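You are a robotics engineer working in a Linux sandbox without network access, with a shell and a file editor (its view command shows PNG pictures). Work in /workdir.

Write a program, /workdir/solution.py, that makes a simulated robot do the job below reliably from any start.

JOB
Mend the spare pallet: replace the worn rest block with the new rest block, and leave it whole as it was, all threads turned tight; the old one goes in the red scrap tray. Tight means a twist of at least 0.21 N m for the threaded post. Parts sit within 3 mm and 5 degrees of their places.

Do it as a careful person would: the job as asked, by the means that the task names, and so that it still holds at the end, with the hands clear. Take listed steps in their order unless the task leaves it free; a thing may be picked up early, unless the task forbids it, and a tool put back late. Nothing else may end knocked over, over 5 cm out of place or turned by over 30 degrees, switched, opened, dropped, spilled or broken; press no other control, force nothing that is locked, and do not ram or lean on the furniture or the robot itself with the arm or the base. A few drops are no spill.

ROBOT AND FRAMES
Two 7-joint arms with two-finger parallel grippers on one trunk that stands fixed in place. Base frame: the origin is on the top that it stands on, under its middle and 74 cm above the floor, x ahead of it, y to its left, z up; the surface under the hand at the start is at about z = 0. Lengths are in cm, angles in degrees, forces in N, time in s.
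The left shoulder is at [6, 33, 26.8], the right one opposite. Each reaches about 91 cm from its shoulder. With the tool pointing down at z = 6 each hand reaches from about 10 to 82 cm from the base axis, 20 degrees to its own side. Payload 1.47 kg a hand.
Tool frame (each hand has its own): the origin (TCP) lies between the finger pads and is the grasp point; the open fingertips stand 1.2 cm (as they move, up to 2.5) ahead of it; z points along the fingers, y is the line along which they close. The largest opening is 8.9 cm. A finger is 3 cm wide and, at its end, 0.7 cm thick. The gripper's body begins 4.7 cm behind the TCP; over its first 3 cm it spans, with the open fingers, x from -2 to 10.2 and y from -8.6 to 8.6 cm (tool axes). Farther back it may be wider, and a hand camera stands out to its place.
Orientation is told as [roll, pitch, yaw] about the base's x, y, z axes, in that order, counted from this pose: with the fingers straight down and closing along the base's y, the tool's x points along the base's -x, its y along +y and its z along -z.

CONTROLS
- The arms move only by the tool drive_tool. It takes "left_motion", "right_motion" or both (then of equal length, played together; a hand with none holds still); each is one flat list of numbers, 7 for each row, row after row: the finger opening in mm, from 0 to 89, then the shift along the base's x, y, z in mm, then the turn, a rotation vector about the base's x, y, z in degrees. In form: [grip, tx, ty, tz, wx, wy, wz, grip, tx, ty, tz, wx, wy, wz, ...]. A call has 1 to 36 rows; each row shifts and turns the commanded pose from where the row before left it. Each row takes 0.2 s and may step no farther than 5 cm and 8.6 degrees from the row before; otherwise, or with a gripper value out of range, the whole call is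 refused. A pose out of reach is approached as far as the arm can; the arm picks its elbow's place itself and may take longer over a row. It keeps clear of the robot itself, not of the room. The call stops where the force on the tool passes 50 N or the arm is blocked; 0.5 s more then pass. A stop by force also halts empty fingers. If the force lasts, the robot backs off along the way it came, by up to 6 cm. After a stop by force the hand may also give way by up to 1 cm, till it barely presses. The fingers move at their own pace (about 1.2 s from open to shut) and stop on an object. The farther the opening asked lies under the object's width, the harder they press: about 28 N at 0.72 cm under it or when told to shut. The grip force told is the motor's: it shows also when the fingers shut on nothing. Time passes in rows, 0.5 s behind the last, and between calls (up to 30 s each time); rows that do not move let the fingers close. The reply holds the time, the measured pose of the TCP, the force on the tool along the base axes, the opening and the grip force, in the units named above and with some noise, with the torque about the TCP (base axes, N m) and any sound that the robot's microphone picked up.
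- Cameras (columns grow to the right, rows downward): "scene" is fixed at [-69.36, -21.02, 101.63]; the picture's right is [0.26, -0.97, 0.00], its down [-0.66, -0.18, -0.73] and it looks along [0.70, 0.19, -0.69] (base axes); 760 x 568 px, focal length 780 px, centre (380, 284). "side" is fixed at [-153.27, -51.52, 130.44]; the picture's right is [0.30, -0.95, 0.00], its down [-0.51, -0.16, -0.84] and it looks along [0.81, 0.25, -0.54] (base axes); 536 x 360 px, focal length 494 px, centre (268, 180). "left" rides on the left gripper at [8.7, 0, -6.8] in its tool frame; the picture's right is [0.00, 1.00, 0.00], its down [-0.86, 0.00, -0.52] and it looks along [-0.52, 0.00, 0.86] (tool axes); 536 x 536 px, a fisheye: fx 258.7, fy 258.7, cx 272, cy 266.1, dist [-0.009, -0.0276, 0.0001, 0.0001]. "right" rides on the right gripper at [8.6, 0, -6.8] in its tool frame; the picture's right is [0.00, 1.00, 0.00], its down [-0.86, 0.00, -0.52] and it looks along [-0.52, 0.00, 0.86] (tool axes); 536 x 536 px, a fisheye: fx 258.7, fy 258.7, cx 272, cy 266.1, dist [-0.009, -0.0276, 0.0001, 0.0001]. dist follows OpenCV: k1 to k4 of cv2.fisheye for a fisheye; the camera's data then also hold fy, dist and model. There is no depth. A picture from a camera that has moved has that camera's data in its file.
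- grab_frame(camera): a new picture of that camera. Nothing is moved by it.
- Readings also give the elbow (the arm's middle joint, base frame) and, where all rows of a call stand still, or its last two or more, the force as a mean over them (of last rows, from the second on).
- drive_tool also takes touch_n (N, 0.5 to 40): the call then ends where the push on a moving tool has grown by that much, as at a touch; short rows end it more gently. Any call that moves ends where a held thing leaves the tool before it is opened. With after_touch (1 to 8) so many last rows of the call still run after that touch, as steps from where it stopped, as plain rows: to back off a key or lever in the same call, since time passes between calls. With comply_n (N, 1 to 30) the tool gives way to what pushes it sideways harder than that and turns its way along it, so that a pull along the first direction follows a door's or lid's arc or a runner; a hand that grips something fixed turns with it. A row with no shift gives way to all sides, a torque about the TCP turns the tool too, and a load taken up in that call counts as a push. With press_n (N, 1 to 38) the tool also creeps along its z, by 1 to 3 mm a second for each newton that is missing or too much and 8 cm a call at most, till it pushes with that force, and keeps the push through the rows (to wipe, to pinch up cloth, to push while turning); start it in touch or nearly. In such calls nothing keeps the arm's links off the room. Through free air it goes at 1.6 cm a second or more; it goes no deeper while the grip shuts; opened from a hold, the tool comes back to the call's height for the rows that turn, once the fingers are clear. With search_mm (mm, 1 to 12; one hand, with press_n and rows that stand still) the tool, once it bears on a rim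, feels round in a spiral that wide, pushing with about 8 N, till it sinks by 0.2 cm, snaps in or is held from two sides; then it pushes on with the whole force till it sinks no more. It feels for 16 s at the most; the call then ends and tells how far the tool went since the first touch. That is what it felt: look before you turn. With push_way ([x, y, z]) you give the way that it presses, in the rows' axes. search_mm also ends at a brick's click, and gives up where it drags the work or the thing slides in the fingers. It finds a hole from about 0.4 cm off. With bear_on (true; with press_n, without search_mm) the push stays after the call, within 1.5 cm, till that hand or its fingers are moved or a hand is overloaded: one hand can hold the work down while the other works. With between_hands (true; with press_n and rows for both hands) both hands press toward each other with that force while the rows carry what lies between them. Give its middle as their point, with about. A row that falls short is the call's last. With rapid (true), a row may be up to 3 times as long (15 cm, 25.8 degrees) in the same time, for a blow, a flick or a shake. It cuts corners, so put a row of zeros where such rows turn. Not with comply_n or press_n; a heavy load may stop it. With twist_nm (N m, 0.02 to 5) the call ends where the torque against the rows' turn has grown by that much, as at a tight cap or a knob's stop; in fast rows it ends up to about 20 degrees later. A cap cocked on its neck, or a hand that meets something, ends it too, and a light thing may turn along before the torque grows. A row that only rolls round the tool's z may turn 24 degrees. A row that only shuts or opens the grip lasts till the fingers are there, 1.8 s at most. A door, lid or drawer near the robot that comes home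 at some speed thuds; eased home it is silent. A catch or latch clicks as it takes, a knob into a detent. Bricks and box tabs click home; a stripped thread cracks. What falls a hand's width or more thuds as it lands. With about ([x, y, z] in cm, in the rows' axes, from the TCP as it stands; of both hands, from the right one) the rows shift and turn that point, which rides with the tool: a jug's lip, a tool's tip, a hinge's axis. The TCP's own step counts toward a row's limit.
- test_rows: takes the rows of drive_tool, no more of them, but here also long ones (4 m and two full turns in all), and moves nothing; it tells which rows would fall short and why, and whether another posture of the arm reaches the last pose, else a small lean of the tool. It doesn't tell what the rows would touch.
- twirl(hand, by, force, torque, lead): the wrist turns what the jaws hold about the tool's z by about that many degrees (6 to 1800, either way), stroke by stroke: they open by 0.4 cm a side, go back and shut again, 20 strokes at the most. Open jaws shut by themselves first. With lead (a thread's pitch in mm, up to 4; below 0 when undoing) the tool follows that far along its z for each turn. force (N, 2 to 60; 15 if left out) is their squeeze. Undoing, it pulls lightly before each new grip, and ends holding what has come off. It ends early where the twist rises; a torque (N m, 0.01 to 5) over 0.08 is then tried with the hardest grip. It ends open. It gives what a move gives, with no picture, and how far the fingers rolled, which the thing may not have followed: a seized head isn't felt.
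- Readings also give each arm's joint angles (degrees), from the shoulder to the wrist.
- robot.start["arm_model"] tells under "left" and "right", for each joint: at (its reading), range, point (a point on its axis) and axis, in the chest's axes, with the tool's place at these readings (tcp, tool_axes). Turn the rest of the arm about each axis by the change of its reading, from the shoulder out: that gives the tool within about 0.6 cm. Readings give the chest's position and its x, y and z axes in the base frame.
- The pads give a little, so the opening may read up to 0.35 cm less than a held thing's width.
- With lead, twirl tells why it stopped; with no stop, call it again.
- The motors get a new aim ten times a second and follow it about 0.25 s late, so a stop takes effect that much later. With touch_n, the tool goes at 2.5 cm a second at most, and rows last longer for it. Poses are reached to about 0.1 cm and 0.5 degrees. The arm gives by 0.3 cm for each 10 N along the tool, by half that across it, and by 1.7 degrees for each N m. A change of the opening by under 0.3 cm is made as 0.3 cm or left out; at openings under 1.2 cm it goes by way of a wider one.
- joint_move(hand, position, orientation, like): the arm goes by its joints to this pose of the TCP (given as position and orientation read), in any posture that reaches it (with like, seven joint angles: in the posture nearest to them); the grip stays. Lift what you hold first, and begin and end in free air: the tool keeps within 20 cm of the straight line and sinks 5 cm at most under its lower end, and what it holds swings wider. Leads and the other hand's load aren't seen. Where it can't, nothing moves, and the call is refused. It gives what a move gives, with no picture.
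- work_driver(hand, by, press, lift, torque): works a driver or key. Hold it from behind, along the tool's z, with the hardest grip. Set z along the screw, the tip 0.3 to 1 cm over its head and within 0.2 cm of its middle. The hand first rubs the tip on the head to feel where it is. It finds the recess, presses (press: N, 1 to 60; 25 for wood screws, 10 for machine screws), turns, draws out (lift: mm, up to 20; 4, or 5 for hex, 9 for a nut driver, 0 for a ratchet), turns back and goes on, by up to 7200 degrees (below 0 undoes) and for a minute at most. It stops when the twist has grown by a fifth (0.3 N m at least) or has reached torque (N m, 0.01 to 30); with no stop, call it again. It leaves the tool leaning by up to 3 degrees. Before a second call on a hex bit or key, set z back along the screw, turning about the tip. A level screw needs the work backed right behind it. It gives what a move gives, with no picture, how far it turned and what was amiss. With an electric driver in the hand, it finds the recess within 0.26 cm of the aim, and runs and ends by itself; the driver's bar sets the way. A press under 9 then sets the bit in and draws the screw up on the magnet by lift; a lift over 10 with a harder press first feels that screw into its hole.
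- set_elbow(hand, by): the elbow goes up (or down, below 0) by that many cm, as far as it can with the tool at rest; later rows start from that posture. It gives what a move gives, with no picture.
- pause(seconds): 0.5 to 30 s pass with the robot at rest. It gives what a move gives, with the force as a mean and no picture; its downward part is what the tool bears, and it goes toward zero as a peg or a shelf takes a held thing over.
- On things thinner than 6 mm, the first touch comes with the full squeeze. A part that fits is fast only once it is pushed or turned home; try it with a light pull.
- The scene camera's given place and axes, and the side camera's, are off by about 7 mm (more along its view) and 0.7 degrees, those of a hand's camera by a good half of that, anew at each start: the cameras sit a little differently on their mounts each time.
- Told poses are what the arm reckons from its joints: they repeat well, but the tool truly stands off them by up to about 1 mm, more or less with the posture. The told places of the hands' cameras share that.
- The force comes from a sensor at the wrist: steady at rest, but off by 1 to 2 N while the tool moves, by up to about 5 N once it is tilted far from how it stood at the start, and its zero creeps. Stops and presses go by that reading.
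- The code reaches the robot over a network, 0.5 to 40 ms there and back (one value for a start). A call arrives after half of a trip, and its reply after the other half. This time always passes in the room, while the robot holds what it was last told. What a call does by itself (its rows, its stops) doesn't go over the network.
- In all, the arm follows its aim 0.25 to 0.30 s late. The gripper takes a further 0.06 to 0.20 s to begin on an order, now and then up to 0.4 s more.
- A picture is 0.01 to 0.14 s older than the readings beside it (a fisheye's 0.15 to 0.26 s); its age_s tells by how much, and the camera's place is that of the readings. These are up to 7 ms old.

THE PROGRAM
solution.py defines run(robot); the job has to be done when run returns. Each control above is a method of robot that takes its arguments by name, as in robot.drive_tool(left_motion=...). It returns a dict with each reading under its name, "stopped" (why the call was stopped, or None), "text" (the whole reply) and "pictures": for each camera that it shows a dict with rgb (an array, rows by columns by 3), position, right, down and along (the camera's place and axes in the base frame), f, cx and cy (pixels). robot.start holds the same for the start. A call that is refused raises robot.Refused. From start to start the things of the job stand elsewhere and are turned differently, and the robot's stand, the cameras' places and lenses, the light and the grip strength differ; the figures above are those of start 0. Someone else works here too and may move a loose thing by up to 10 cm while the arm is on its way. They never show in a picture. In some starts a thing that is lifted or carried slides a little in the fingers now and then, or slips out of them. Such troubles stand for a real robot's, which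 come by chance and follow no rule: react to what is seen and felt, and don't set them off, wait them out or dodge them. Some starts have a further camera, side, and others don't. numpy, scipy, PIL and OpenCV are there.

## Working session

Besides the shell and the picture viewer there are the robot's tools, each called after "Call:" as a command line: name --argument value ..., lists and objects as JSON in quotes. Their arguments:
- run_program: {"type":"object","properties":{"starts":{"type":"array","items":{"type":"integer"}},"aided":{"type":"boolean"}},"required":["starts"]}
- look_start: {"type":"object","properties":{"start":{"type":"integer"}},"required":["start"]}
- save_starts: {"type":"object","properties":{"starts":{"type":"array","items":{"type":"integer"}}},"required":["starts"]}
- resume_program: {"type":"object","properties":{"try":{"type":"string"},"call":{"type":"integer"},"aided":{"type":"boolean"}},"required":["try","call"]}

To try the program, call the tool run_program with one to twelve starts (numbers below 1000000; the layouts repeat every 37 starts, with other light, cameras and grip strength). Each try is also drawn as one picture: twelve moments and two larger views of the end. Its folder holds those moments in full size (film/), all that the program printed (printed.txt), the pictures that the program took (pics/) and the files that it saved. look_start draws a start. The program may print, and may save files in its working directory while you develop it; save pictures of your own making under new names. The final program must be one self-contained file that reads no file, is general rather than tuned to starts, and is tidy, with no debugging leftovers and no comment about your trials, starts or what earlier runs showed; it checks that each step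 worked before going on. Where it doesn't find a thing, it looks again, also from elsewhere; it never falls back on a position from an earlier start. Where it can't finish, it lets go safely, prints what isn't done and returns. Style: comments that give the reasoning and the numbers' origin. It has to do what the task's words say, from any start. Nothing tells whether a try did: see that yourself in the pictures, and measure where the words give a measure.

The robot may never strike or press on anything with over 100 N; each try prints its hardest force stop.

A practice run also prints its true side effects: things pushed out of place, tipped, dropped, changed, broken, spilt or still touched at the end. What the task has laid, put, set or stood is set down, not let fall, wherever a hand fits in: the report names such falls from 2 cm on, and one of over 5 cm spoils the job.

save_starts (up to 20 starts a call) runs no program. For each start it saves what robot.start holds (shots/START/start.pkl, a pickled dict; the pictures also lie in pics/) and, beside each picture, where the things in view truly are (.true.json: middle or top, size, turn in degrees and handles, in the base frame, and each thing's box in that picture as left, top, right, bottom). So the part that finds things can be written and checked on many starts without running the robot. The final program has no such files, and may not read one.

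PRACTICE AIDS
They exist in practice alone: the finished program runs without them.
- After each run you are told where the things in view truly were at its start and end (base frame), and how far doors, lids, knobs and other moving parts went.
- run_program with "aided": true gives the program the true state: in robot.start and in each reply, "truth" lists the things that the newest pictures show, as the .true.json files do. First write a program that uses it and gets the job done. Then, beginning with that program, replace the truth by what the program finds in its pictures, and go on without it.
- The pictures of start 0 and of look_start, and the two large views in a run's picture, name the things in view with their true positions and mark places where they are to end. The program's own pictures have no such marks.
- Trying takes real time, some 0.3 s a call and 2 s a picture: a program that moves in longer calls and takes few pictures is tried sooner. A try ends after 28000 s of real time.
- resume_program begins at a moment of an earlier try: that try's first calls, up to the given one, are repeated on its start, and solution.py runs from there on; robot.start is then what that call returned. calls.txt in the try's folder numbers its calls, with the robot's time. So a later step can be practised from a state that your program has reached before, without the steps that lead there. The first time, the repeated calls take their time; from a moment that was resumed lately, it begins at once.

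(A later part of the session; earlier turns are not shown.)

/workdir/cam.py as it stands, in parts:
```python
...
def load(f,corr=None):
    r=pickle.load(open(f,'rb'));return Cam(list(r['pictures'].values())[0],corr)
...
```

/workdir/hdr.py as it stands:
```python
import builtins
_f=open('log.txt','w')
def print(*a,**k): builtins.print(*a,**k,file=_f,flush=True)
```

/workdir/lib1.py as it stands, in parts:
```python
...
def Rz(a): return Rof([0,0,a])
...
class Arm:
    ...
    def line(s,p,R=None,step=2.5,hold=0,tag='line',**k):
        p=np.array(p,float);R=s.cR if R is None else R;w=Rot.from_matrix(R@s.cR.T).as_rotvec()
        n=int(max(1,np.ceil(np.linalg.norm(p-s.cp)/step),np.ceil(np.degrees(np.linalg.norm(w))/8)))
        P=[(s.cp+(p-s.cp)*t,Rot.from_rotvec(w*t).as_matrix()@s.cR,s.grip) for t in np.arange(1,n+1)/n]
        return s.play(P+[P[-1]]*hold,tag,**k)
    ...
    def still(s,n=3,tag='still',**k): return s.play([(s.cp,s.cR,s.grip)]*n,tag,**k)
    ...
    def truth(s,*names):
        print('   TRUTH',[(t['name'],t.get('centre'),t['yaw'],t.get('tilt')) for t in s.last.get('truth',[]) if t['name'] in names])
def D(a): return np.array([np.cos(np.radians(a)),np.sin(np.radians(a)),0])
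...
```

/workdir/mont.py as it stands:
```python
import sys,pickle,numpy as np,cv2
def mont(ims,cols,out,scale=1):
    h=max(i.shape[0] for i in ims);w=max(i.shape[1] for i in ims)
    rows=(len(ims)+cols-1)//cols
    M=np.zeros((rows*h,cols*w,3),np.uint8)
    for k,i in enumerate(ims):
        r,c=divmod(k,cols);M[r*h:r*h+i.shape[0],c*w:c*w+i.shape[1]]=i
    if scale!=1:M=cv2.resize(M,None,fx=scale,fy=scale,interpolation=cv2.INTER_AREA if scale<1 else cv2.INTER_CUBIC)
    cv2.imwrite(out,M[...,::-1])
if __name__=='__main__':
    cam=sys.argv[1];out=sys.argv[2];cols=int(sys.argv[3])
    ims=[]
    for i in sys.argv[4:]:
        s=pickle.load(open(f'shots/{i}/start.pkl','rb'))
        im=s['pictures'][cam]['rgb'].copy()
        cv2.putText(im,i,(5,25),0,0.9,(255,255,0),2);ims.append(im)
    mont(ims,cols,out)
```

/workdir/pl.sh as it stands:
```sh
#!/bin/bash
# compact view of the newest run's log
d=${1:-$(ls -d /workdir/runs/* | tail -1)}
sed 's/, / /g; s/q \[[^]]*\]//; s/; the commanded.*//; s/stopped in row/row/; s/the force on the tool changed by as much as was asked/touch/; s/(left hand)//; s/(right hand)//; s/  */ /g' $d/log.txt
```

View /workdir/runs/014_start2/film.png

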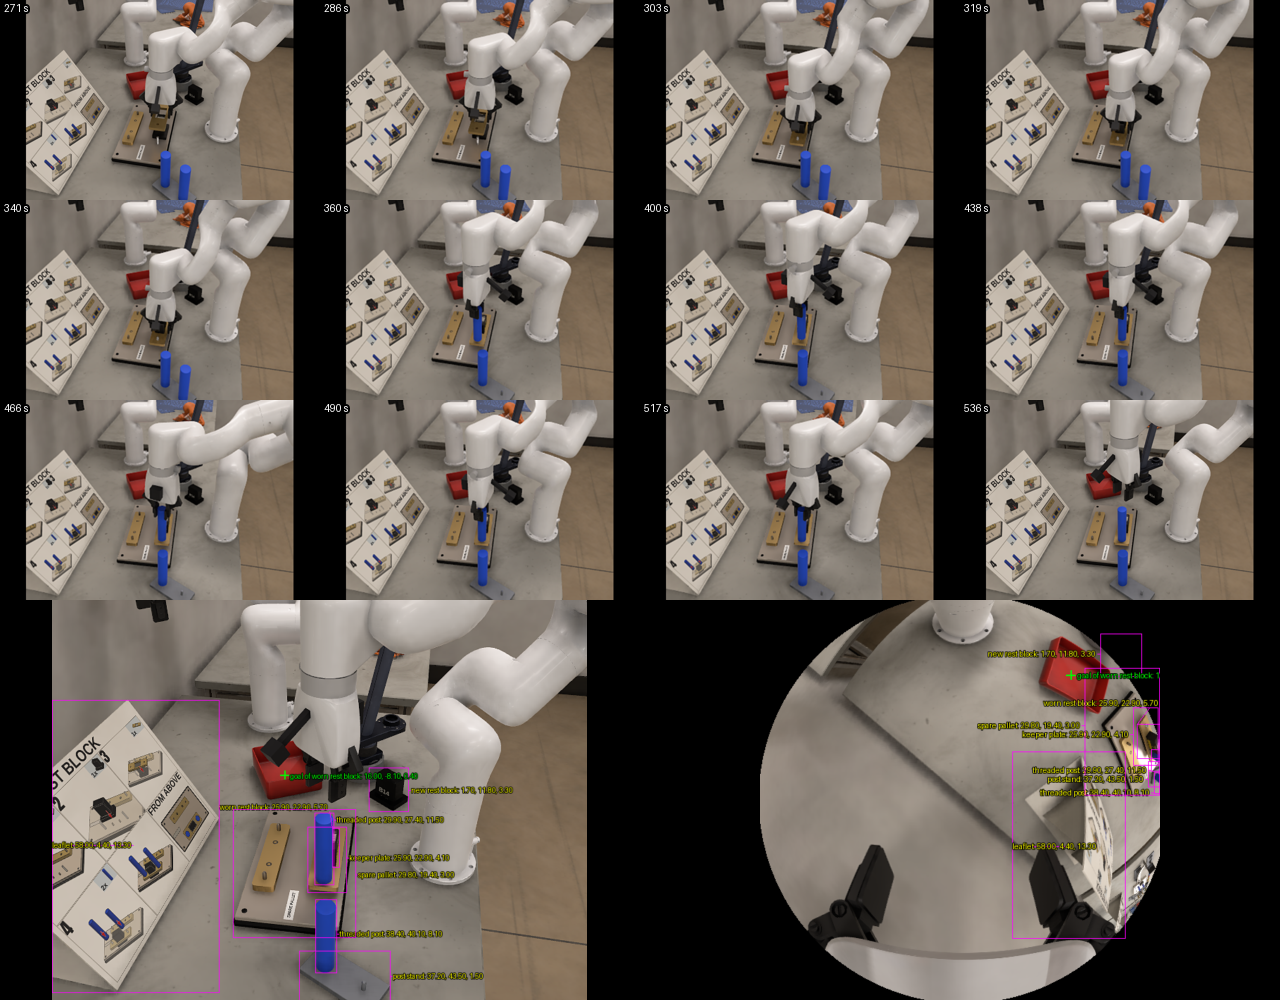

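```bash
cd /workdir; for d in 006 007 008 009; do echo == $d; sed 's/, / /g' runs/${d}_start2/printed.txt | cut -c1-190 | grep -v TRUTH | head -28; done; sed -n 230,236p runs/014_start2/calls.txt; ls runs/014_start2/film
```

```text
== 006
arc t 5.0 [34.04 29.98 30.09] [0.0 0.1 -170.2] F [-0.2  0.2  0.4] T [-0.03 -0.03 0.01] w 8.88 0.1 q [5 -39 1 139 0 80 16]   
set_elbow t 5.8 [34.04 29.98 30.09] [0.0 0.1 -170.0] F [-0.2  0.2  0.4] T [-0.02 -0.02 0.0] w 8.88 0.2 q [5 -39 1 139 0 80 16]   
arc t 7.8 [27.94 24.07 26.93] [0.0 0.1 -135.1] F [-0.32  0.04  0.36] T [-0.05 -0.03 0.01] w 8.88 0.1 q [1 -52 15 149 12 82 54]   
arc t 11.1 [28.01 20.02 25.99] [-0.1 -0.1 135.1] F [ 0.05 -0.05  0.28] T [0.0 0.03 0.0] w 8.88 0.1 q [28 -45 2 149 2 77 -16]   
arc t 13.3 [29.95 24.0 24.03] [0.1 -0.4 179.9] F [ 0.05 -0.01  0.54] T [0.04 -0.01 0.0] w 8.88 0.0 q [13 -45 6 152 5 74 16]   
arc t 16.7 [25.94 20.03 23.97] [0.1 -0.4 89.8] F [-0.05 -0.39  0.61] T [0.07 0.0 0.01] w 8.88 0.0 q [41 -50 -6 154 -5 76 -52]   
arc t 22.4 [29.91 24.03 28.13] [0.1 -0.1 -80.0] F [-0.01  0.29  0.26] T [-0.05 -0.02 0.0] w 8.88 0.1 q [-16 -52 25 144 20 84 98]   
arc t 29.4 [31.2 26.62 26.2] [0.0 0.0 30.8] F [-0.2 -0.2  0.6] T [0.04 -0.03 0.0] w 4.53 0.0 q [50 -50 -26 147 -20 81 -113]   
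line t 30.7 [31.14 26.71 17.18] [0.1 0.1 31.0] F [-0.1  0.1  0.4] T [-0.02 -0.02 0.01] w 4.53 0.0 q [49 -48 -33 160 -26 66 -112]   
grip t 32.5 [31.16 26.68 17.18] [0.0 0.1 31.0] F [-0.09 -0.52  0.55] T [0.02 -0.04 0.01] w 2.97 23.7 q [49 -48 -33 160 -26 65 -112]   
roll t 35.4 [31.21 26.8 17.27] [0.2 -0.1 -58.3] F [-2.6  4.2  4.8] T [0.02 -0.03 -0.02] w 2.97 24.5 q [-11 -44 24 160 18 62 120]   
still t 36.6 [31.22 26.8 17.27] [0.2 0.0 -58.3] F [-2.87  4.28  4.98] T [0.04 -0.02 -0.01] w 2.97 24.5 q [-11 -44 24 160 18 63 120]   
grip t 38.1 [31.21 26.81 17.26] [0.1 0.0 -58.1] F [ 0.03 -0.16  0.41] T [0.03 -0.01 0.0] w 3.96 0.0 q [-11 -44 24 160 18 63 120]   
roll t 41.1 [31.14 26.65 17.14] [-0.2 -0.3 31.0] F [0.  0.  0.4] T [0.0 0.0 0.0] w 3.96 0.1 q [48 -48 -32 160 -26 65 -113]   
line t 41.8 [31.17 26.73 17.24] [-0.1 -0.3 31.3] F [-0.2 -0.2  0.5] T [0.03 -0.04 0.0] w 3.96 0.1 q [48 -48 -32 160 -26 65 -112]   
grip t 43.6 [31.19 26.71 17.24] [-0.1 -0.3 31.3] F [ 0.25 -0.79  0.49] T [0.03 -0.01 0.01] w 2.97 24.5 q [48 -48 -32 160 -26 65 -112]   
roll t 46.5 [31.24 26.73 17.34] [0.1 -0.1 -58.5] F [-0.5  3.6  4.1] T [0.01 -0.08 -0.03] w 2.97 24.8 q [-12 -44 24 160 19 63 119]   
still t 47.7 [31.24 26.73 17.34] [0.1 -0.1 -58.4] F [-0.49  3.63  3.96] T [0.01 -0.05 -0.01] w 2.97 24.7 q [-12 -44 24 160 19 63 119]   
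grip t 49.2 [31.24 26.75 17.33] [0.0 -0.2 -58.4] F [-0.5   0.29  0.55] T [-0.01 -0.07 0.0] w 3.96 0.2 q [-12 -44 24 160 19 63 119]   
roll t 52.2 [31.22 26.71 17.25] [-0.3 0.0 30.9] F [-0.2 -0.1  0.3] T [0.02 -0.04 0.0] w 3.96 0.1 q [47 -47 -31 160 -25 65 -114]   
line t 52.9 [31.18 26.72 17.36] [-0.2 0.0 31.2] F [-0.3 -0.2  0.3] T [0.03 -0.05 0.0] w 3.96 0.1 q [47 -47 -31 160 -25 65 -113]   
grip t 54.7 [31.19 26.71 17.36] [-0.2 0.0 31.2] F [-0.14 -0.4   0.5 ] T [0.02 -0.05 0.0] w 2.97 24.9 q [47 -47 -31 160 -25 65 -113]   
roll t 57.6 [31.23 26.76 17.45] [0.0 -0.1 -58.6] F [0.4 2.  4.1] T [0.12 0.03 -0.03] w 2.97 24.7 q [-12 -45 25 160 20 63 118]   
still t 58.8 [31.23 26.76 17.45] [0.0 -0.1 -58.5] F [0.15 2.34 4.37] T [0.1 0.03 -0.03] w 2.97 24.9 q [-12 -45 25 160 20 63 118]   
grip t 60.4 [31.22 26.77 17.44] [0.0 -0.1 -58.3] F [ 0.07 -0.49  0.47] T [0.1 0.0 0.0] w 3.96 0.1 q [-12 -45 25 160 20 63 118]   
roll t 63.3 [31.21 26.62 17.35] [-0.1 0.0 30.9] F [-0.3 -0.2  0.1] T [0.04 -0.05 0.0] w 3.96 0.1 q [47 -47 -31 160 -24 65 -114]   
line t 64.0 [31.14 26.69 17.46] [0.0 -0.1 31.3] F [-0.1  0.3  0.2] T [-0.05 -0.02 0.0] w 3.96 0.0 q [46 -47 -30 160 -24 65 -114]   
grip t 65.6 [31.15 26.67 17.46] [-0.1 -0.1 31.3] F [ 0.32 -0.4   0.27] T [-0.07 -0.01 0.0] w 2.97 24.7 q [46 -47 -30 160 -24 65 -114]   
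== 007
line t 213.2 [26.97 22.53 27.05] [0.0 -0.3 -135.2] F [ 0.2 -0.1  0.8] T [0.01 0.02 0.0] w 4.44 0.2 q [10 -51 11 149 9 82 61]   
arc t 215.0 [31.26 26.72 25.92] [0.0 -0.5 179.8] F [-0.2  0.2  0.4] T [-0.03 -0.02 0.0] w 4.44 0.0 q [19 -44 -4 148 -2 76 16]   
line t 216.3 [31.23 26.79 17.39] [-0.2 -0.4 180.0] F [-0.7 -0.2 -0.2] T [0.03 -0.09 0.02] w 4.44 0.0 q [19 -40 -5 160 -4 61 17]   
grip t 218.1 [31.23 26.7 17.45] [-0.2 -0.2 179.9] F [-0.45 -2.01  0.19] T [-0.03 -0.06 0.0] w 2.97 25.2 q [19 -41 -5 160 -4 60 17]   
line t 219.2 [31.23 26.69 17.45] [-0.2 -0.2 179.9] F [ 0.4 -0.4  0.2] T [-0.04 -0.01 -0.01] w 2.97 25.4 q [19 -41 -5 160 -4 60 17] STOP stopped in row 3 (left hand): the force on the tool ch
still t 220.3 [31.23 26.69 17.45] [-0.2 -0.2 179.9] F [ 0.42 -0.19  0.19] T [-0.05 0.0 -0.01] w 2.97 25.5 q [19 -41 -5 160 -4 60 17]   
line t 222.1 [26.52 28.14 20.57] [-5.8 -9.8 179.8] F [  0.2   6.9 -27.9] T [0.22 -0.12 -0.06] w 2.97 26.8 q [18 -44 -2 155 -4 80 18] STOP stopped in row 6 (left hand): the arm was blocked; t
Traceback (most recent call last):
  File "solution.py" line 68 in run
    a.arc([*peg[:2],30],a.az(peg)+180+45);a.line([*peg[:2],17],hold=2)
    ~~~~~^^^^^^^^^^^^^^^^^^^^^^^^^^^^^^^^
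  File "solution.py" line 45 in arc
    return s.play(P+[P[-1]]*hold,tag)
           ~~~~~~^^^^^^^^^^^^^^^^^^^^
  File "solution.py" line 30 in play
    s.last=s.r.drive_tool(**{s.h+'_motion':[float(x) for x in rows]},**k)
           ~~~~~~~~~~~~~~^^^^^^^^^^^^^^^^^^^^^^^^^^^^^^^^^^^^^^^^^^^^^^^^
Refused: row 1 steps farther than a row can; nothing moved
== 008
line t 213.2 [26.96 22.52 27.05] [0.0 -0.3 -135.2] F [ 0.2 -0.1  0.8] T [0.01 0.02 0.0] w 4.44 0.1 q [10 -51 11 149 9 82 61]   
arc t 217.2 [31.27 26.74 25.93] [0.0 -0.2 90.1] F [0.1 0.  0.5] T [0.0 0.0 0.0] w 4.44 0.0 q [45 -49 -23 148 -17 79 -57]   
line t 218.7 [31.26 26.74 17.43] [0.1 -0.2 90.1] F [0.2 0.2 0.2] T [-0.04 0.03 0.0] w 4.44 0.0 q [43 -45 -27 160 -21 64 -57]   
grip t 220.4 [31.27 26.73 17.45] [0.1 -0.2 90.1] F [0.17 0.34 0.17] T [-0.02 0.04 0.01] w 2.97 25.5 q [43 -45 -27 160 -21 64 -57]   
roll t 222.2 [31.33 26.74 17.53] [-0.1 -0.1 -150.4] F [0.2 1.7 2.8] T [0.08 0.03 -0.33] w 2.92 26.3 q [17 -40 -3 160 -2 60 45]   
line t 223.4 [31.3 26.75 17.53] [-0.1 -0.2 -150.0] F [-0.3  0.5  0.2] T [-0.04 -0.05 0.0] w 2.92 25.6 q [17 -41 -3 160 -2 60 46] STOP stopped in row 3 (left hand): the force on the tool chan
Traceback (most recent call last):
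  File "solution.py" line 66 in run
    assert not a.line(a.cp+Z*2,step=0.3,touch_n=12)['stopped'];a.still();a.line([*a.cp[:2],30]);a.truth('threaded post')
           ^^^^^^^^^^^^^^^^^^^^^^^^^^^^^^^^^^^^^^^^^^^^^^^^^^^
AssertionError
== 009
line t 213.2 [26.99 22.51 26.99] [-0.2 -0.3 -134.9] F [0.3 0.  0.6] T [0.0 0.02 0.0] w 4.44 0.1 q [10 -51 11 149 9 82 61]   
arc t 215.0 [31.32 26.72 25.89] [-0.1 -0.5 -180.0] F [-0.3 -0.1  0.3] T [0.01 -0.04 0.0] w 4.44 0.0 q [19 -44 -4 148 -2 76 17]   
line t 216.3 [31.27 26.75 17.46] [-0.1 -0.4 -179.8] F [-0.5 -0.3  0. ] T [0.04 -0.06 0.02] w 4.44 0.0 q [19 -40 -5 160 -4 61 17]   
grip t 218.1 [31.24 26.71 17.44] [-0.1 -0.3 -179.9] F [-0.45 -1.59  0.08] T [-0.01 -0.05 0.0] w 2.97 25.4 q [19 -41 -5 160 -4 61 17]   
roll t 219.1 [31.24 26.72 17.44] [-0.1 -0.3 160.0] F [ 0.  -0.8  0.8] T [0.03 0.06 0.02] w 2.97 25.6 q [23 -41 -9 160 -7 61 0]   
still t 220.2 [31.24 26.72 17.44] [-0.1 -0.3 160.0] F [ 0.11 -0.55  0.68] T [0.05 0.05 0.01] w 2.97 25.5 q [23 -41 -9 160 -7 61 0]   
roll t 221.1 [31.24 26.72 17.43] [-0.2 -0.3 140.2] F [-0.4  0.5  0.6] T [-0.02 -0.02 0.03] w 2.97 25.8 q [27 -42 -13 160 -10 61 -17]   
still t 222.3 [31.24 26.72 17.43] [-0.2 -0.3 140.1] F [-0.29  0.42  0.56] T [-0.02 -0.03 0.0] w 2.97 25.4 q [27 -42 -13 160 -10 61 -17]   
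roll t 223.2 [31.24 26.73 17.42] [-0.2 -0.3 119.9] F [-0.2  0.6  0.2] T [0.0 -0.07 -0.01] w 2.97 25.7 q [32 -42 -17 160 -13 62 -35]   
still t 224.4 [31.24 26.73 17.42] [-0.2 -0.3 120.0] F [-0.16  0.76  0.09] T [-0.02 -0.08 -0.04] w 2.97 24.9 q [32 -42 -17 160 -13 62 -35]   
roll t 226.3 [31.25 26.74 17.41] [-0.2 -0.4 90.1] F [ 1.8 -0.2 -2.3] T [-0.01 -0.08 -0.02] w 2.97 25.7 q [39 -44 -24 160 -19 63 -60]   
still t 227.5 [31.25 26.74 17.41] [-0.2 -0.4 90.1] F [ 1.32 -0.26 -2.77] T [0.0 0.0 -0.02] w 2.97 25.4 q [39 -44 -24 160 -19 63 -60]   
roll t 229.4 [31.24 26.73 17.42] [-0.1 -0.4 119.9] F [ 0.8 -0.7 -0.1] T [0.01 0.01 0.04] w 2.97 25.3 q [32 -42 -17 160 -13 62 -34]   
still t 230.6 [31.24 26.73 17.42] [-0.1 -0.4 119.8] F [ 0.78 -0.72 -0.12] T [-0.01 0.03 0.03] w 2.97 25.9 q [32 -42 -17 160 -13 62 -34]   
roll t 231.7 [31.24 26.72 17.43] [-0.1 -0.4 150.0] F [ 0.  -1.1  0.1] T [0.06 -0.05 0.01] w 2.97 25.7 q [25 -41 -10 160 -8 61 -9]   
still t 232.8 [31.24 26.73 17.43] [-0.1 -0.4 149.9] F [ 0.1  -1.12 -0.13] T [0.04 -0.04 0.03] w 2.97 25.1 q [25 -41 -10 160 -8 61 -9]   
roll t 234.0 [31.24 26.72 17.44] [0.0 -0.4 179.9] F [-1.2 -3.8  0.8] T [0.0 -0.01 -0.03] w 2.97 25.4 q [18 -40 -4 160 -3 61 16]   
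still t 235.1 [31.24 26.72 17.45] [0.0 -0.4 179.9] F [-1.06 -3.55  0.77] T [-0.03 0.01 -0.01] w 2.97 25.0 q [18 -40 -4 160 -3 61 16]   
roll t 236.4 [31.3 26.76 17.64] [-0.1 -0.5 -150.2] F [-0.7 -1.  -0.7] T [-0.02 0.03 0.01] w 2.97 25.6 q [12 -40 1 160 1 61 42]   
still t 238.4 [31.27 26.78 17.49] [-0.1 -0.5 -150.3] F [-0.24 -0.43 -0.81] T [0.0 0.0 0.01] w 2.97 25.5 q [12 -40 1 160 1 61 42]   
roll t 239.5 [31.27 26.77 17.47] [-0.1 -0.4 -120.2] F [ 0.   0.1 -0.7] T [-0.01 0.01 0.0] w 2.97 25.3 q [5 -41 8 160 6 61 68]   
still t 240.7 [31.27 26.77 17.46] [-0.2 -0.4 -120.3] F [-0.02  0.07 -0.71] T [-0.01 -0.03 0.0] w 2.97 25.3 q [5 -41 8 160 6 61 68]   
line t 241.6 [31.27 26.76 17.89] [-0.2 -0.4 -120.3] F [-0.2  0.1 -0.9] T [-0.02 -0.04 0.0] w 2.97 25.9 q [5 -41 8 160 6 62 68]   
still t 242.8 [31.27 26.76 17.88] [-0.2 -0.4 -120.3] F [-0.24  0.18 -0.84] T [-0.03 -0.03 0.0] w 2.97 25.3 q [5 -41 8 160 6 62 68]   
230 449.1 s drive_tool
231 450.2 s drive_tool
232 454.0 s drive_tool
233 456.0 s drive_tool
234 459.0 s drive_tool
235 460.6 s drive_tool
236 465.5 s drive_tool
00_271s.png
01_286s.png
02_303s.png
03_319s.png
04_340s.png
05_360s.png
06_400s.png
07_438s.png
08_466s.png
09_490s.png
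10_517s.png
11_536s.png
```

```bash
cd /workdir; cat > pA.py <<'E'
def run(robot):
    a=Arm(robot,'left');a.grip=20
    C=np.array([26.88,22.39,0]);ex=D(-135);ey=D(-45)
    a.truth('worn rest block','spare pallet')
    for dx,dy,dw in ((0,0,0),(0.1,0,0),(-0.1,0,0),(0,0.1,0),(0,-0.1,0),(0.3,0,0),(0,0.3,0),(-0.2,-0.2,0),(0,0,3),(0.15,0.15,-2)):
        p=C+ex*dx+ey*dy
        a.line(p+Z*9.5,Rz(-135+dw),hold=1)
        e=p+Z*9.5-a.p;a.line(a.cp+e,hold=1);a.cp=a.cp-e
        a.line(p+Z*6.5,step=0.3,touch_n=4)
        z=a.p[2]
        if z>7.7: a.still(3,press_n=8,search_mm=5)
        a.still()
        print('RESULT',dx,dy,dw,z,a.p[2],a.F,a.last['left_wrist_torque']);a.truth('worn rest block','spare pallet')
        a.line([*a.cp[:2],9.5],step=0.5)
E
cat hdr.py lib1.py pA.py > solution.py
```

```text
(no output)
```

Call:
resume_program --try "010_start2" --call 188 --aided true

```text
start 2: the program ran to its end; ended at 443 s after 60 calls; force stops 0; side effects: sp worn is still touched; picture: runs/015_start2/film.png
truly, at the start (base frame, cm): new rest block middle [1.7, 11.8, 3.3], turned 100.0 degrees; keeper plate middle [27.0, 22.5, 4.1], turned -135.0 degrees; threaded post middle [31.3, 26.7, 11.5], turned -135.0 degrees; threaded post middle [22.8, 18.2, 11.5], turned -135.0 degrees; worn rest block middle [27.0, 22.5, 5.7], turned -135.0 degrees; red scrap tray top [16.0, -8.1, 0.4], turned -106.0 degrees; post stand middle [37.3, 44.5, 1.5], turned -166.0 degrees; spare pallet middle [30.7, 18.8, 3.0], turned -135.0 degrees
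truly, at the end (base frame, cm): new rest block middle [1.7, 11.8, 3.3], turned 100.0 degrees; keeper plate middle [45.9, 25.9, 2.6], turned -135.0 degrees; threaded post middle [36.4, 48.0, 8.1], turned 108.0 degrees; threaded post middle [38.0, 41.0, 8.1], turned -32.0 degrees; worn rest block middle [27.0, 22.5, 7.6], turned -135.0 degrees; red scrap tray top [16.0, -8.1, 0.4], turned -106.0 degrees; spare pallet middle [30.7, 18.8, 3.0], turned -135.0 degrees; post stand middle [37.2, 44.5, 1.5], turned -166.0 degrees; scrap tray middle [16.0, -8.1, 2.5], turned -106.0 degrees; leaflet middle [58.0, 4.4, 13.3], turned -137.0 degrees
```

```bash
cd /workdir; ./pl.sh | cut -c1-200
```

```text
 TRUTH [('worn rest block' [27.0 22.5 14.2] -135.0 0) ('spare pallet' [30.7 18.8 3.0] -135.0 0)]
line t 296.5 [26.87 22.47 9.51] [-0.2 0.2 -135.1] F [-0.3 0. -1.7] T [0.0 -0.05 -0.01] w 3.4 28.5 
line t 297.4 [26.89 22.32 9.44] [-0.2 0.1 -135.1] F [-0.1 -0.4 -1.5] T [0.05 -0.01 0.0] w 3.4 27.9 
line t 299.5 [26.88 22.34 7.77] [-0.2 0.2 -135.1] F [ 0.1 -0.1 -2. ] T [-0.05 -0.03 0.01] w 3.4 27.8 STOP row 8 : touch
still t 316.6 [26.9 22.37 7.72] [-0.1 -0.5 -135.5] F [-0.12 0.12 5.17] T [0.09 -0.25 0.12] w 3.4 27.8 ['the left tool went since the first touch: [-0.02 0.01 -0.01]']
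still t 317.8 [26.9 22.37 7.72] [0.0 -0.5 -135.5] F [-0.51 1.13 5.03] T [0.08 -0.26 0.12] w 3.4 28.2 
RESULT 0 0 0 7.77 7.72 [-0.51 1.13 5.03] [0.08 -0.26 0.12]
 TRUTH [('worn rest block' [27.0 22.5 5.7] -136.0 0) ('spare pallet' [30.7 18.8 3.0] -135.0 0)]
line t 319.1 [26.82 22.41 9.22] [-0.4 -1.0 -135.5] F [-0.1 -0.1 -1.9] T [0.01 -0.01 0.0] w 3.4 27.9 
line t 320.0 [26.78 22.28 9.3] [0.1 -0.4 -135.0] F [-0.3 0.2 -1.7] T [-0.02 -0.03 -0.01] w 3.4 27.9 
line t 321.0 [26.75 22.29 9.44] [0.0 -0.4 -135.0] F [-0.2 -0.1 -1.7] T [0.02 -0.03 0.0] w 3.4 27.8 
line t 322.5 [26.83 22.31 8.7] [0.0 -0.4 -135.0] F [-0.5 -0.2 -1.5] T [0.02 -0.07 0.0] w 3.4 27.8 STOP row 5 : touch
still t 340.6 [26.96 22.42 7.72] [-0.1 -0.8 -135.8] F [-0.08 -1.1 5.38] T [-0.09 0.04 0.48] w 3.4 28.2 ['the left tool went since the first touch: [0.08 0.07 -0.01]']
still t 341.8 [26.97 22.43 7.73] [-0.1 -0.8 -135.9] F [-12.95 -10.45 8.91] T [-0.09 0.07 0.49] w 3.4 27.9 
RESULT 0.1 0 0 8.7 7.73 [-12.95 -10.45 8.91] [-0.09 0.07 0.49]
 TRUTH [('worn rest block' [27.0 22.5 5.7] -136.0 0) ('spare pallet' [30.7 18.8 3.0] -135.0 0)]
line t 343.1 [27.15 22.7 9.13] [-0.2 -0.3 -136.8] F [-0.2 -0.4 -2.3] T [0.06 -0.04 0.0] w 3.4 27.6 
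line t 344.1 [27.15 22.68 9.21] [0.1 0.8 -135.7] F [-0.3 -0.5 -2. ] T [0.07 -0.04 0.01] w 3.4 28.1 
line t 345.0 [26.97 22.48 9.48] [0.1 0.8 -135.8] F [ 0. -0.3 -1.8] T [0.05 0.0 0.0] w 3.4 27.5 
line t 346.5 [26.99 22.48 8.76] [0.1 0.8 -135.7] F [-0.2 -0.1 -2.1] T [0.01 -0.03 0.0] w 3.4 27.8 STOP row 5 : touch
still t 350.0 [26.91 22.41 7.74] [-0.1 -0.2 -135.6] F [-1.92 0.16 3.95] T [-0.01 -0.11 0.03] w 3.4 28.6 STOP row 3 : it sank and bears again or is held from two sides
still t 351.1 [26.91 22.41 7.77] [-0.1 -0.2 -135.6] F [ 0.38 -0.65 -1.96] T [0.01 -0.08 0.02] w 3.4 27.9 
RESULT -0.1 0 0 8.76 7.77 [ 0.38 -0.65 -1.96] [0.01 -0.08 0.02]
 TRUTH [('worn rest block' [27.0 22.5 5.7] -135.0 0) ('spare pallet' [30.7 18.8 3.0] -135.0 0)]
line t 352.4 [26.92 22.41 9.48] [-0.2 -0.3 -135.6] F [-0.4 0. -1.9] T [0.0 -0.05 -0.01] w 3.4 28.2 
line t 353.4 [26.97 22.36 9.45] [-0.2 -0.3 -135.1] F [-0.3 -0.4 -2.1] T [0.06 -0.04 0.0] w 3.4 27.2 
line t 354.4 [26.89 22.3 9.48] [-0.2 -0.3 -135.1] F [-0.4 -0.6 -1.9] T [0.08 -0.06 0.0] w 3.4 28.1 
line t 355.8 [26.94 22.26 8.71] [-0.1 -0.3 -135.1] F [-0.5 -0.3 -2. ] T [0.05 -0.07 0.0] w 3.4 28.0 STOP row 5 : touch
still t 359.6 [26.9 22.4 7.73] [-0.1 -0.3 -135.3] F [-0.85 0.32 3.87] T [0.02 -0.09 0.02] w 3.4 27.8 STOP row 3 : it sank and bears again or is held from two sides
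still t 360.8 [26.92 22.39 7.72] [0.0 -0.3 -135.3] F [-0.3 -0.18 -1.83] T [0.07 -0.09 0.0] w 3.4 28.2 
RESULT 0 0.1 0 8.71 7.72 [-0.3 -0.18 -1.83] [0.07 -0.09 0.0]
 TRUTH [('worn rest block' [27.0 22.5 5.7] -135.0 0) ('spare pallet' [30.7 18.8 3.0] -135.0 0)]
line t 362.1 [26.92 22.41 9.49] [-0.1 -0.3 -135.3] F [-0.5 -0.3 -2. ] T [0.04 -0.08 0.0] w 3.4 27.4 
line t 363.1 [26.82 22.47 9.47] [0.1 -0.1 -135.0] F [-0.7 -0.3 -1.6] T [0.04 -0.12 0.0] w 3.4 28.1 
line t 364.0 [26.8 22.48 9.51] [0.1 -0.1 -135.0] F [-0.8 -0.1 -1.9] T [0.01 -0.13 0.0] w 3.4 27.7 
line t 366.2 [26.88 22.43 7.72] [0.2 -0.1 -135.1] F [ 0.3 -0.9 -2.2] T [-0.02 -0.12 -0.02] w 3.4 28.0 STOP row 8 : touch
still t 383.3 [26.92 22.45 7.67] [-0.2 0.2 -135.1] F [ 0.41 -0.92 5.2 ] T [-0.12 -0.11 -0.12] w 3.4 28.2 ['the left tool went since the first touch: [0.03 0.03 -0.03]']
still t 384.5 [26.92 22.45 7.67] [-0.2 0.2 -135.0] F [-2.87 -6.6 3.73] T [-0.11 -0.12 -0.1] w 3.4 28.2 
RESULT 0 -0.1 0 7.72 7.67 [-2.87 -6.6 3.73] [-0.11 -0.12 -0.1]
 TRUTH [('worn rest block' [27.0 22.6 5.7] -135.0 0) ('spare pallet' [30.7 18.8 3.0] -135.0 0)]
line t 385.8 [26.85 22.74 9.2] [-0.5 0.0 -134.6] F [-0.2 -0.3 -2.1] T [0.05 -0.04 0.0] w 3.4 28.0 
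line t 386.8 [26.56 22.39 9.26] [-0.5 0.0 -134.6] F [-0.3 -0.2 -2.4] T [0.02 -0.05 0.0] w 3.4 28.1 
line t 387.7 [26.69 22.21 9.47] [-0.5 0.0 -134.6] F [-0.3 0.1 -2.2] T [-0.01 -0.05 0.0] w 3.4 28.4 
line t 389.2 [26.73 22.19 8.7] [-0.5 0.0 -134.6] F [-0.7 -0.7 -2.2] T [0.1 -0.11 0.0] w 3.4 28.0 STOP row 5 : touch
still t 393.6 [26.87 22.44 7.68] [0.0 0.3 -135.2] F [-0.93 0.16 4.68] T [0.0 -0.13 0.01] w 3.4 28.4 STOP row 3 : it sank and bears again or is held from two sides
still t 394.7 [26.87 22.44 7.7] [-0.1 0.3 -135.2] F [ 0.66 -1.23 -2.36] T [0.01 -0.1 0.02] w 3.4 27.3 
RESULT 0.3 0 0 8.7 7.7 [ 0.66 -1.23 -2.36] [0.01 -0.1 0.02]
 TRUTH [('worn rest block' [27.0 22.5 5.7] -135.0 0) ('spare pallet' [30.7 18.8 3.0] -135.0 0)]
line t 396.1 [26.86 22.44 9.46] [-0.1 0.3 -135.3] F [-0.4 -0.1 -2.1] T [0.01 -0.05 0.0] w 3.4 28.1 
line t 397.0 [27.06 22.18 9.51] [-0.1 0.3 -135.3] F [-0.7 -0.2 -1.4] T [0.02 -0.1 0.01] w 3.4 28.2 
line t 398.0 [27.06 22.18 9.51] [-0.1 0.3 -135.3] F [-0.7 -0.1 -1.3] T [0.01 -0.1 0.01] w 3.4 27.9 
line t 399.5 [27.1 22.16 8.69] [-0.1 0.3 -135.3] F [-0.3 -0.5 -2. ] T [0.07 -0.05 0.0] w 3.4 28.0 STOP row 5 : touch
still t 405.2 [26.89 22.42 7.69] [-0.1 0.4 -134.9] F [-0.77 -0.36 4.85] T [-0.01 -0.11 -0.03] w 3.4 28.0 STOP row 3 : it sank and bears again or is held from two sides
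still t 406.3 [26.9 22.42 7.72] [-0.1 0.4 -134.8] F [ 0.13 -0.73 -2.49] T [0.03 -0.05 0.0] w 3.4 27.7 
RESULT 0 0.3 0 8.69 7.72 [ 0.13 -0.73 -2.49] [0.03 -0.05 0.0]
 TRUTH [('worn rest block' [27.0 22.5 5.7] -135.0 0) ('spare pallet' [30.7 18.8 3.0] -135.0 0)]
line t 407.7 [26.85 22.43 9.46] [-0.1 0.4 -134.8] F [-0.3 -0.1 -2. ] T [0.01 -0.05 0.0] w 3.4 27.8 
line t 408.6 [26.89 22.66 9.44] [-0.1 -0.1 -134.8] F [-0.3 -0.5 -2.5] T [0.07 -0.05 0.0] w 3.4 27.9 
line t 409.6 [26.87 22.69 9.55] [-0.1 -0.1 -134.8] F [-0.2 -0.4 -2.3] T [0.05 -0.03 0.0] w 3.4 27.7 
line t 411.1 [26.84 22.71 8.69] [-0.1 -0.1 -134.8] F [-0.5 -0.2 -2. ] T [0.03 -0.08 0.0] w 3.4 28.1 STOP row 5 : touch
still t 416.3 [26.89 22.43 7.67] [-0.3 0.4 -135.2] F [-0.84 -0.32 4.44] T [-0.01 -0.02 0.02] w 3.4 27.7 STOP row 3 : it sank and bears again or is held from two sides
still t 417.4 [26.92 22.42 7.71] [-0.3 0.4 -135.2] F [ 0.21 -0.41 -2.13] T [0.03 0.0 0.0] w 3.4 27.8 
RESULT -0.2 -0.2 0 8.69 7.71 [ 0.21 -0.41 -2.13] [0.03 0.0 0.0]
 TRUTH [('worn rest block' [27.0 22.5 5.8] -135.0 0) ('spare pallet' [30.7 18.8 3.0] -135.0 0)]
line t 418.8 [26.86 22.42 9.47] [-0.3 0.4 -135.2] F [-0.7 -0.4 -2.1] T [0.06 -0.09 -0.01] w 3.4 27.8 
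line t 419.8 [26.89 22.4 9.49] [0.2 -0.1 -132.2] F [-0.4 -0.7 -1.7] T [0.1 -0.05 0.0] w 3.4 27.7 
line t 420.7 [26.89 22.4 9.49] [0.2 -0.1 -132.2] F [-0.3 -0.7 -1.6] T [0.11 -0.06 0.0] w 3.4 27.5 
line t 422.2 [26.91 22.37 8.64] [0.2 -0.1 -132.2] F [-0.9 -0.3 -2.5] T [0.05 -0.14 0.0] w 3.4 27.4 STOP row 5 : touch
still t 428.6 [26.89 22.41 7.66] [-0.1 0.3 -135.4] F [-0.91 0.11 4.87] T [-0.01 -0.15 0.03] w 3.4 27.7 STOP row 3 : it sank and bears again or is held from two sides
still t 429.7 [26.89 22.41 7.68] [-0.2 0.3 -135.4] F [ 0.18 -0.92 -2.36] T [0.0 -0.1 0.01] w 3.4 28.2 
RESULT 0 0 3 8.64 7.68 [ 0.18 -0.92 -2.36] [0.0 -0.1 0.01]
 TRUTH [('worn rest block' [27.0 22.5 5.7] -135.0 0) ('spare pallet' [30.7 18.8 3.0] -135.0 0)]
line t 431.1 [26.86 22.44 9.47] [-0.2 0.2 -135.4] F [-0.4 -0.2 -2.3] T [0.03 -0.05 0.0] w 3.4 27.7 
line t 432.0 [26.83 22.23 9.5] [-0.1 -0.2 -136.9] F [-0.2 -0.5 -2.2] T [0.07 -0.04 0.0] w 3.4 28.0 
line t 433.0 [26.91 22.17 9.53] [-0.1 -0.2 -136.9] F [-0.4 -0.5 -2.5] T [0.07 -0.06 0.0] w 3.4 28.2 
line t 434.5 [26.93 22.18 8.7] [-0.1 -0.2 -136.9] F [-0.7 -0.1 -2.4] T [-0.01 -0.11 0.0] w 3.4 28.0 STOP row 5 : touch
still t 440.9 [26.93 22.43 7.68] [-0.3 0.1 -135.2] F [-1.24 -0.46 4.91] T [0.02 -0.14 -0.01] w 3.4 27.8 STOP row 3 : it sank and bears again or is held from two sides
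still t 442.1 [26.96 22.42 7.72] [-0.3 0.1 -135.2] F [-0.55 -0.43 -2.2 ] T [0.03 -0.11 0.0] w 3.4 28.0 
RESULT 0.15 0.15 -2 8.7 7.72 [-0.55 -0.43 -2.2 ] [0.03 -0.11 0.0]
 TRUTH [('worn rest block' [27.0 22.5 5.8] -135.0 0) ('spare pallet' [30.7 18.8 3.0] -135.0 0)]
line t 443.4 [26.9 22.43 9.52] [-0.3 0.1 -135.1] F [-0.8 -0.1 -2.1] T [0.0 -0.12 0.0] w 3.4 27.6 
```

```bash
cd /workdir; for s in 3 5 13 16 20 36; do echo == $s; grep -B1 -A1 'INHAND' runs/011_start$s/printed.txt | grep -v '^--' | sed 's/, / /g; s/q \[[^]]*\]//; s/T \[[^]]*\]//; s/  */ /g' | awk '/INHAND/{n++} {print n": "$0}' | grep -B3 -A2 'left the tool' | cut -c1-200 | head -9; grep INHAND runs/011_start$s/printed.txt | sed 's/  */ /g' | cut -c8-45 | tr '\n' ';'; echo; done
```

```text
== 3
9: INHAND up [-0.11 0.01 -1.87] 0 0 3.4 
9: arc t 71.1 [27.02 29.7 28.0] [0.2 0.1 88.6] F [ 0.5 0. -1.3] w 3.4 27.8 
10: INHAND over [-0.1 0.01 -1.9 ] 0 0 3.4 
10: arc t 73.6 [12.43 11.11 28.01] [-0.1 -0.2 59.0] F [0.2 0.3 0.4] w 2.05 0.0 STOP stopped in row 9 (left hand): the held thing left the tool; the commanded pose is now the measured one ['heard: thud
11: INHAND back [ -0.9 0.4 -23.91] -2 0 2.05 stopped in row 9 (left hand): the held thing left the tool; the commanded pose is now the measured one
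11: grip t 75.2 [12.44 11.11 28.0] [-0.1 -0.1 59.0] F [0.21 0.29 0.25] w 6.05 0.1 
11: grip t 85.3 [11.73 10.68 5.23] [-0.1 0.1 57.1] F [ 0.27 -0.02 0.5 ] w 3.4 27.7 
grip [-0.08 -0.04 -2.02] 0 0 3.4 ;2cm [-0.09 0.04 -1.98] 0 0 3.4 ;up [-0.11 -0.06 -1.99] 0 0 3.4 ;over [-0.08 0.01 -1.98] 0 0 3.4 ;back [-0.14 -0.04 -2. ] 0 0 3.4 ;down [-0.09 0.02 -1.98] 0 0 3.4 ;grip [-0.14 0.05 -1.92] 0 0 3.4 ;2cm [-0.15 -0.03 -1.89] 0 0 3.4 ;up [-0.11 0.01 -1.87] 0 0 3.4 ;over [-0.1 0.01 -1.9 ] 0 0 3.4 ;back [ -0.9 0.4 -23.91] -2 0 2.05 stop;grip [-0.08 -0.01 -1.93] 0 0 3.4 ;2cm [-0.03 -0.03 -1.87] 0 0 3.4 ;up [-0.01 -0.03 -1.94] 0 0 3.4 ;over [-0.05 -0.05 -1.9 ] 0 0 3.4 ;back [-0.09 -0.03 -1.94] 0 0 3.4 ;down [-0.06 0.03 -1.95] 0 0 3.4 ;
== 5
1: INHAND grip [-0.02 -0.03 -1.93] -180 0 3.4 
1: line t 46.2 [28.81 -39.74 7.2] [0.0 0.1 103.3] F [ 0.3 -0.1 -2.2] w 3.4 28.1 
2: INHAND 2cm [-0.05 0.02 -1.9 ] -180 0 3.4 
2: line t 47.7 [28.89 -39.81 20.12] [-0.3 0.2 103.2] F [ 0.3 -0.2 0. ] w 2.01 0.1 STOP stopped in row 6 (right hand): the held thing left the tool; the commanded pose is now the measured one 
3: INHAND up [ -1.18 3.97 -17.9 ] -102 100 2.01 stopped in row 6 (right hand): the held thing left the tool; the commanded pose is now the measured one
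3: grip t 49.3 [28.9 -39.81 20.1] [-0.1 0.2 103.2] F [ 0.11 0. -0.19] w 5.98 0.1 
grip [-0.02 -0.03 -1.93] -180 0 3.4 ;2cm [-0.05 0.02 -1.9 ] -180 0 3.4 ;up [ -1.18 3.97 -17.9 ] -102 100 2.01 ;
== 13
13: INHAND grip [-0.06 0.07 -1.87] -180 0 3.4 
13: line t 98.2 [36.83 -50.5 7.18] [0.1 0.0 143.6] F [ 0.1 -0.3 -1.9] w 3.4 28.4 
14: INHAND 2cm [-0.04 0.1 -1.88] -180 0 3.4 
14: line t 100.1 [36.78 -50.48 22.22] [0.1 0.1 143.7] F [ 0. -0.3 -0.5] w 2.04 0.1 STOP stopped in row 7 (right hand): the held thing left the tool; the commanded pose is now the measured one ['heard:
15: INHAND up [ 0.06 -0.11 -18.92] 179 0 2.04 stopped in row 7 (right hand): the held thing left the tool; the commanded pose is now the measured one
15: grip t 101.4 [36.8 -50.48 22.23] [0.1 0.1 143.7] F [ 0.12 -0.14 -0.04] w 6.04 0.0 
grip [ 0.01 0.1 -1.96] -180 0 3.4 ;2cm [-0.02 0.1 -1.98] -180 0 3.4 ;up [-0. -0. -1.93] -180 0 3.4 ;over [-0.04 0.04 -1.91] -180 0 3.4 ;back [-0.07 0.05 -1.99] -180 0 3.4 ;down [ 0.01 0.05 -1.94] -180 0 3.4 ;grip [-0.1 0.07 -1.84] -180 0 3.4 ;2cm [-0.08 0.1 -1.82] -180 0 3.4 ;up [-0.03 0.06 -1.88] -180 0 3.4 ;over [-0.08 0.05 -2.27] -180 1 3.4 ;back [-0.11 0.03 -2.21] -180 1 3.4 ;down [-0.03 0.09 -2.22] -180 1 3.4 ;grip [-0.06 0.07 -1.87] -180 0 3.4 ;2cm [-0.04 0.1 -1.88] -180 0 3.4 ;up [ 0.06 -0.11 -18.92] 179 0 2.04 sto;
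== 16
13: INHAND grip [ 0.02 -0.03 -1.93] 0 0 3.39 
13: line t 93.6 [25.25 -41.46 7.3] [0.0 0.3 127.0] F [ 0.3 0.3 -0.3] w 3.39 0.2 
14: INHAND 2cm [ 0.04 -0.08 -4. ] 0 0 3.39 
14: line t 95.2 [25.26 -41.46 19.35] [0.0 0.3 127.0] F [0.4 0.2 0.2] w 2.04 0.1 STOP stopped in row 6 (right hand): the held thing left the tool; the commanded pose is now the measured one 
15: INHAND up [ -0.19 -2.11 -14.45] -39 45 2.04 stopped in row 6 (right hand): the held thing left the tool; the commanded pose is now the measured one
15: grip t 96.6 [25.26 -41.45 19.33] [0.0 0.3 127.0] F [0.21 0.16 0.14] w 6.05 0.0 
grip [ 0.04 0. -2.06] 0 0 3.39 ;2cm [ 0.01 -0.01 -1.99] 0 0 3.39 ;up [ 0.04 -0.03 -2.06] 0 0 3.39 ;over [ 0.1 0. -2.09] 0 0 3.39 ;back [ 0.06 -0. -1.99] 0 0 3.39 ;down [ 0.09 -0.03 -2.03] 0 0 3.39 ;grip [-0. 0.01 -1.92] 0 0 3.39 ;2cm [-0.1 -0.01 -1.93] 0 0 3.39 ;up [ 0.05 0.01 -1.89] 0 0 3.39 ;over [-0.06 -0. -1.95] 0 0 3.39 ;back [-0.03 -0.03 -1.9 ] 0 0 3.39 ;down [-0.08 -0.01 -1.9 ] 0 0 3.39 ;grip [ 0.02 -0.03 -1.93] 0 0 3.39 ;2cm [ 0.04 -0.08 -4. ] 0 0 3.39 ;up [ -0.19 -2.11 -14.45] -39 45 2.04 s;
== 20
grip [-0.04 0.09 -1.98] 0 0 3.39 ;2cm [-0.09 0.1 -1.99] 0 0 3.39 ;up [-0.05 0.04 -1.98] 0 0 3.39 ;over [-0.06 0.04 -1.93] 0 0 3.39 ;back [-0.13 0.06 -1.98] 0 0 3.39 ;down [-0.1 0.1 -2.03] 0 0 3.39 ;grip [-0.04 0.07 -1.91] 0 0 3.39 ;2cm [-0.07 0.08 -1.92] 0 0 3.39 ;up [-0.08 0.01 -1.87] 0 0 3.39 ;over [-0.04 0. -1.94] 0 0 3.39 ;back [-0.07 0.01 -1.94] 0 0 3.39 ;down [-0.09 0.11 -1.92] 0 0 3.39 ;grip [-0.06 0.09 -1.95] 0 0 3.39 ;2cm [-0.1 0.11 -1.91] 0 0 3.39 ;up [-0.07 0.05 -1.91] 0 0 3.39 ;over [-0.1 0.05 -1.99] 0 0 3.39 ;back [-0.07 0.04 -1.95] 0 0 3.39 ;down [-0.12 0.09 -2.52] 0 1 3.39 ;
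== 36
grip [ 0.05 0.04 -1.87] -180 0 3.4 ;2cm [ 0.02 0.02 -1.88] -180 0 3.4 ;up [ 0.06 0.06 -1.9 ] -180 0 3.4 ;over [ 0.06 0.04 -1.91] 180 0 3.4 ;back [ 0.02 0. -2.31] -180 0 3.4 ;down [-0.02 0.01 -2.38] -180 0 3.4 ;grip [-0.02 -0.06 -1.86] -180 0 3.4 ;2cm [-0.01 -0.04 -1.91] -180 0 3.4 ;up [-0. -0. -1.89] -180 0 3.4 ;over [ 0.01 -0.01 -1.86] 180 0 3.4 ;back [-0.05 -0.03 -1.82] -180 0 3.4 ;down [ 0.07 -0.01 -1.81] -180 0 3.4 ;grip [ 0.03 0.02 -1.85] -180 0 3.4 ;2cm [-0.02 0.03 -1.85] -180 0 3.4 ;up [ 0.04 0.02 -2.28] -180 0 3.4 ;over [-0.01 -0.03 -2.31] 180 0 3.4 ;back [ 0.01 -0.04 -2.3 ] -180 1 3.4 ;down [-0.03 -0.02 -2.3 ] -180 1 3.4 ;
```

```bash
cd /workdir; cat > crop.py <<'E'
import sys,pickle,cv2
from mont import mont
# crop.py out cols scale  file:u0,v0,w,h ...
ims=[]
for a in sys.argv[4:]:
    f,b=a.split(':');u,v,w,h=map(int,b.split(','))
    r=pickle.load(open(f,'rb'));im=list(r['pictures'].values())[0]['rgb'][v:v+h,u:u+w]
    im=((im/255.)**0.7*255).astype('uint8')
    ims.append(cv2.resize(im,None,fx=float(sys.argv[3]),fy=float(sys.argv[3]),interpolation=cv2.INTER_CUBIC))
mont(ims,int(sys.argv[2]),sys.argv[1])
E
python3 crop.py v/a.png 4 1.3 runs/011_start3/g0.pkl:120,150,300,300 runs/011_start13/h0.pkl:120,150,300,300 runs/011_start5/z0.pkl:120,100,300,300 runs/011_start16/z2.pkl:120,100,300,300 runs/006_start2/peg0.pkl:120,150,300,300 runs/010_start2/k2.pkl:120,100,300,300 runs/010_start2/k4.pkl:120,100,300,300 runs/010_start2/w3.pkl:120,150,300,300; python3 -c "
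import pickle;r=pickle.load(open('/workdir/runs/011_start3/g0.pkl','rb'));print(r.keys());p=r['pictures']['left'];print({k:v for k,v in p.items() if k!='rgb'});print(r['reading'].keys())"
```

```text
dict_keys(['stopped', 'text', 'taken', 'truth', 'pictures', 'reading'])
{'position': array([ 7.95,  3.81, 12.11]), 'right': array([-0.8582,  0.5132, -0.0015]), 'down': array([0.4386, 0.7351, 0.517 ]), 'along': array([ 0.2664,  0.443 , -0.856 ]), 'f': 258.7, 'cx': 272.0, 'cy': 266.1, 'fy': 258.7, 'dist': array([-0.009 , -0.0276,  0.0001,  0.0001]), 'model': 'fisheye', 'age_s': 0.192}
dict_keys(['stopped', 'text', 't', 'left_position', 'left_orientation', 'left_force', 'left_mean force', 'left_wrist_torque', 'left_gripper_width', 'left_gripper_force', 'left_joint angles', 'left_elbow', 'right_position', 'right_orientation', 'right_force', 'right_mean force', 'right_wrist_torque', 'right_gripper_width', 'right_gripper_force', 'right_joint angles', 'right_elbow', "left joints allow a turn about the tool's z of", 'chest position', 'chest axes', 'truth', 'pictures'])
```

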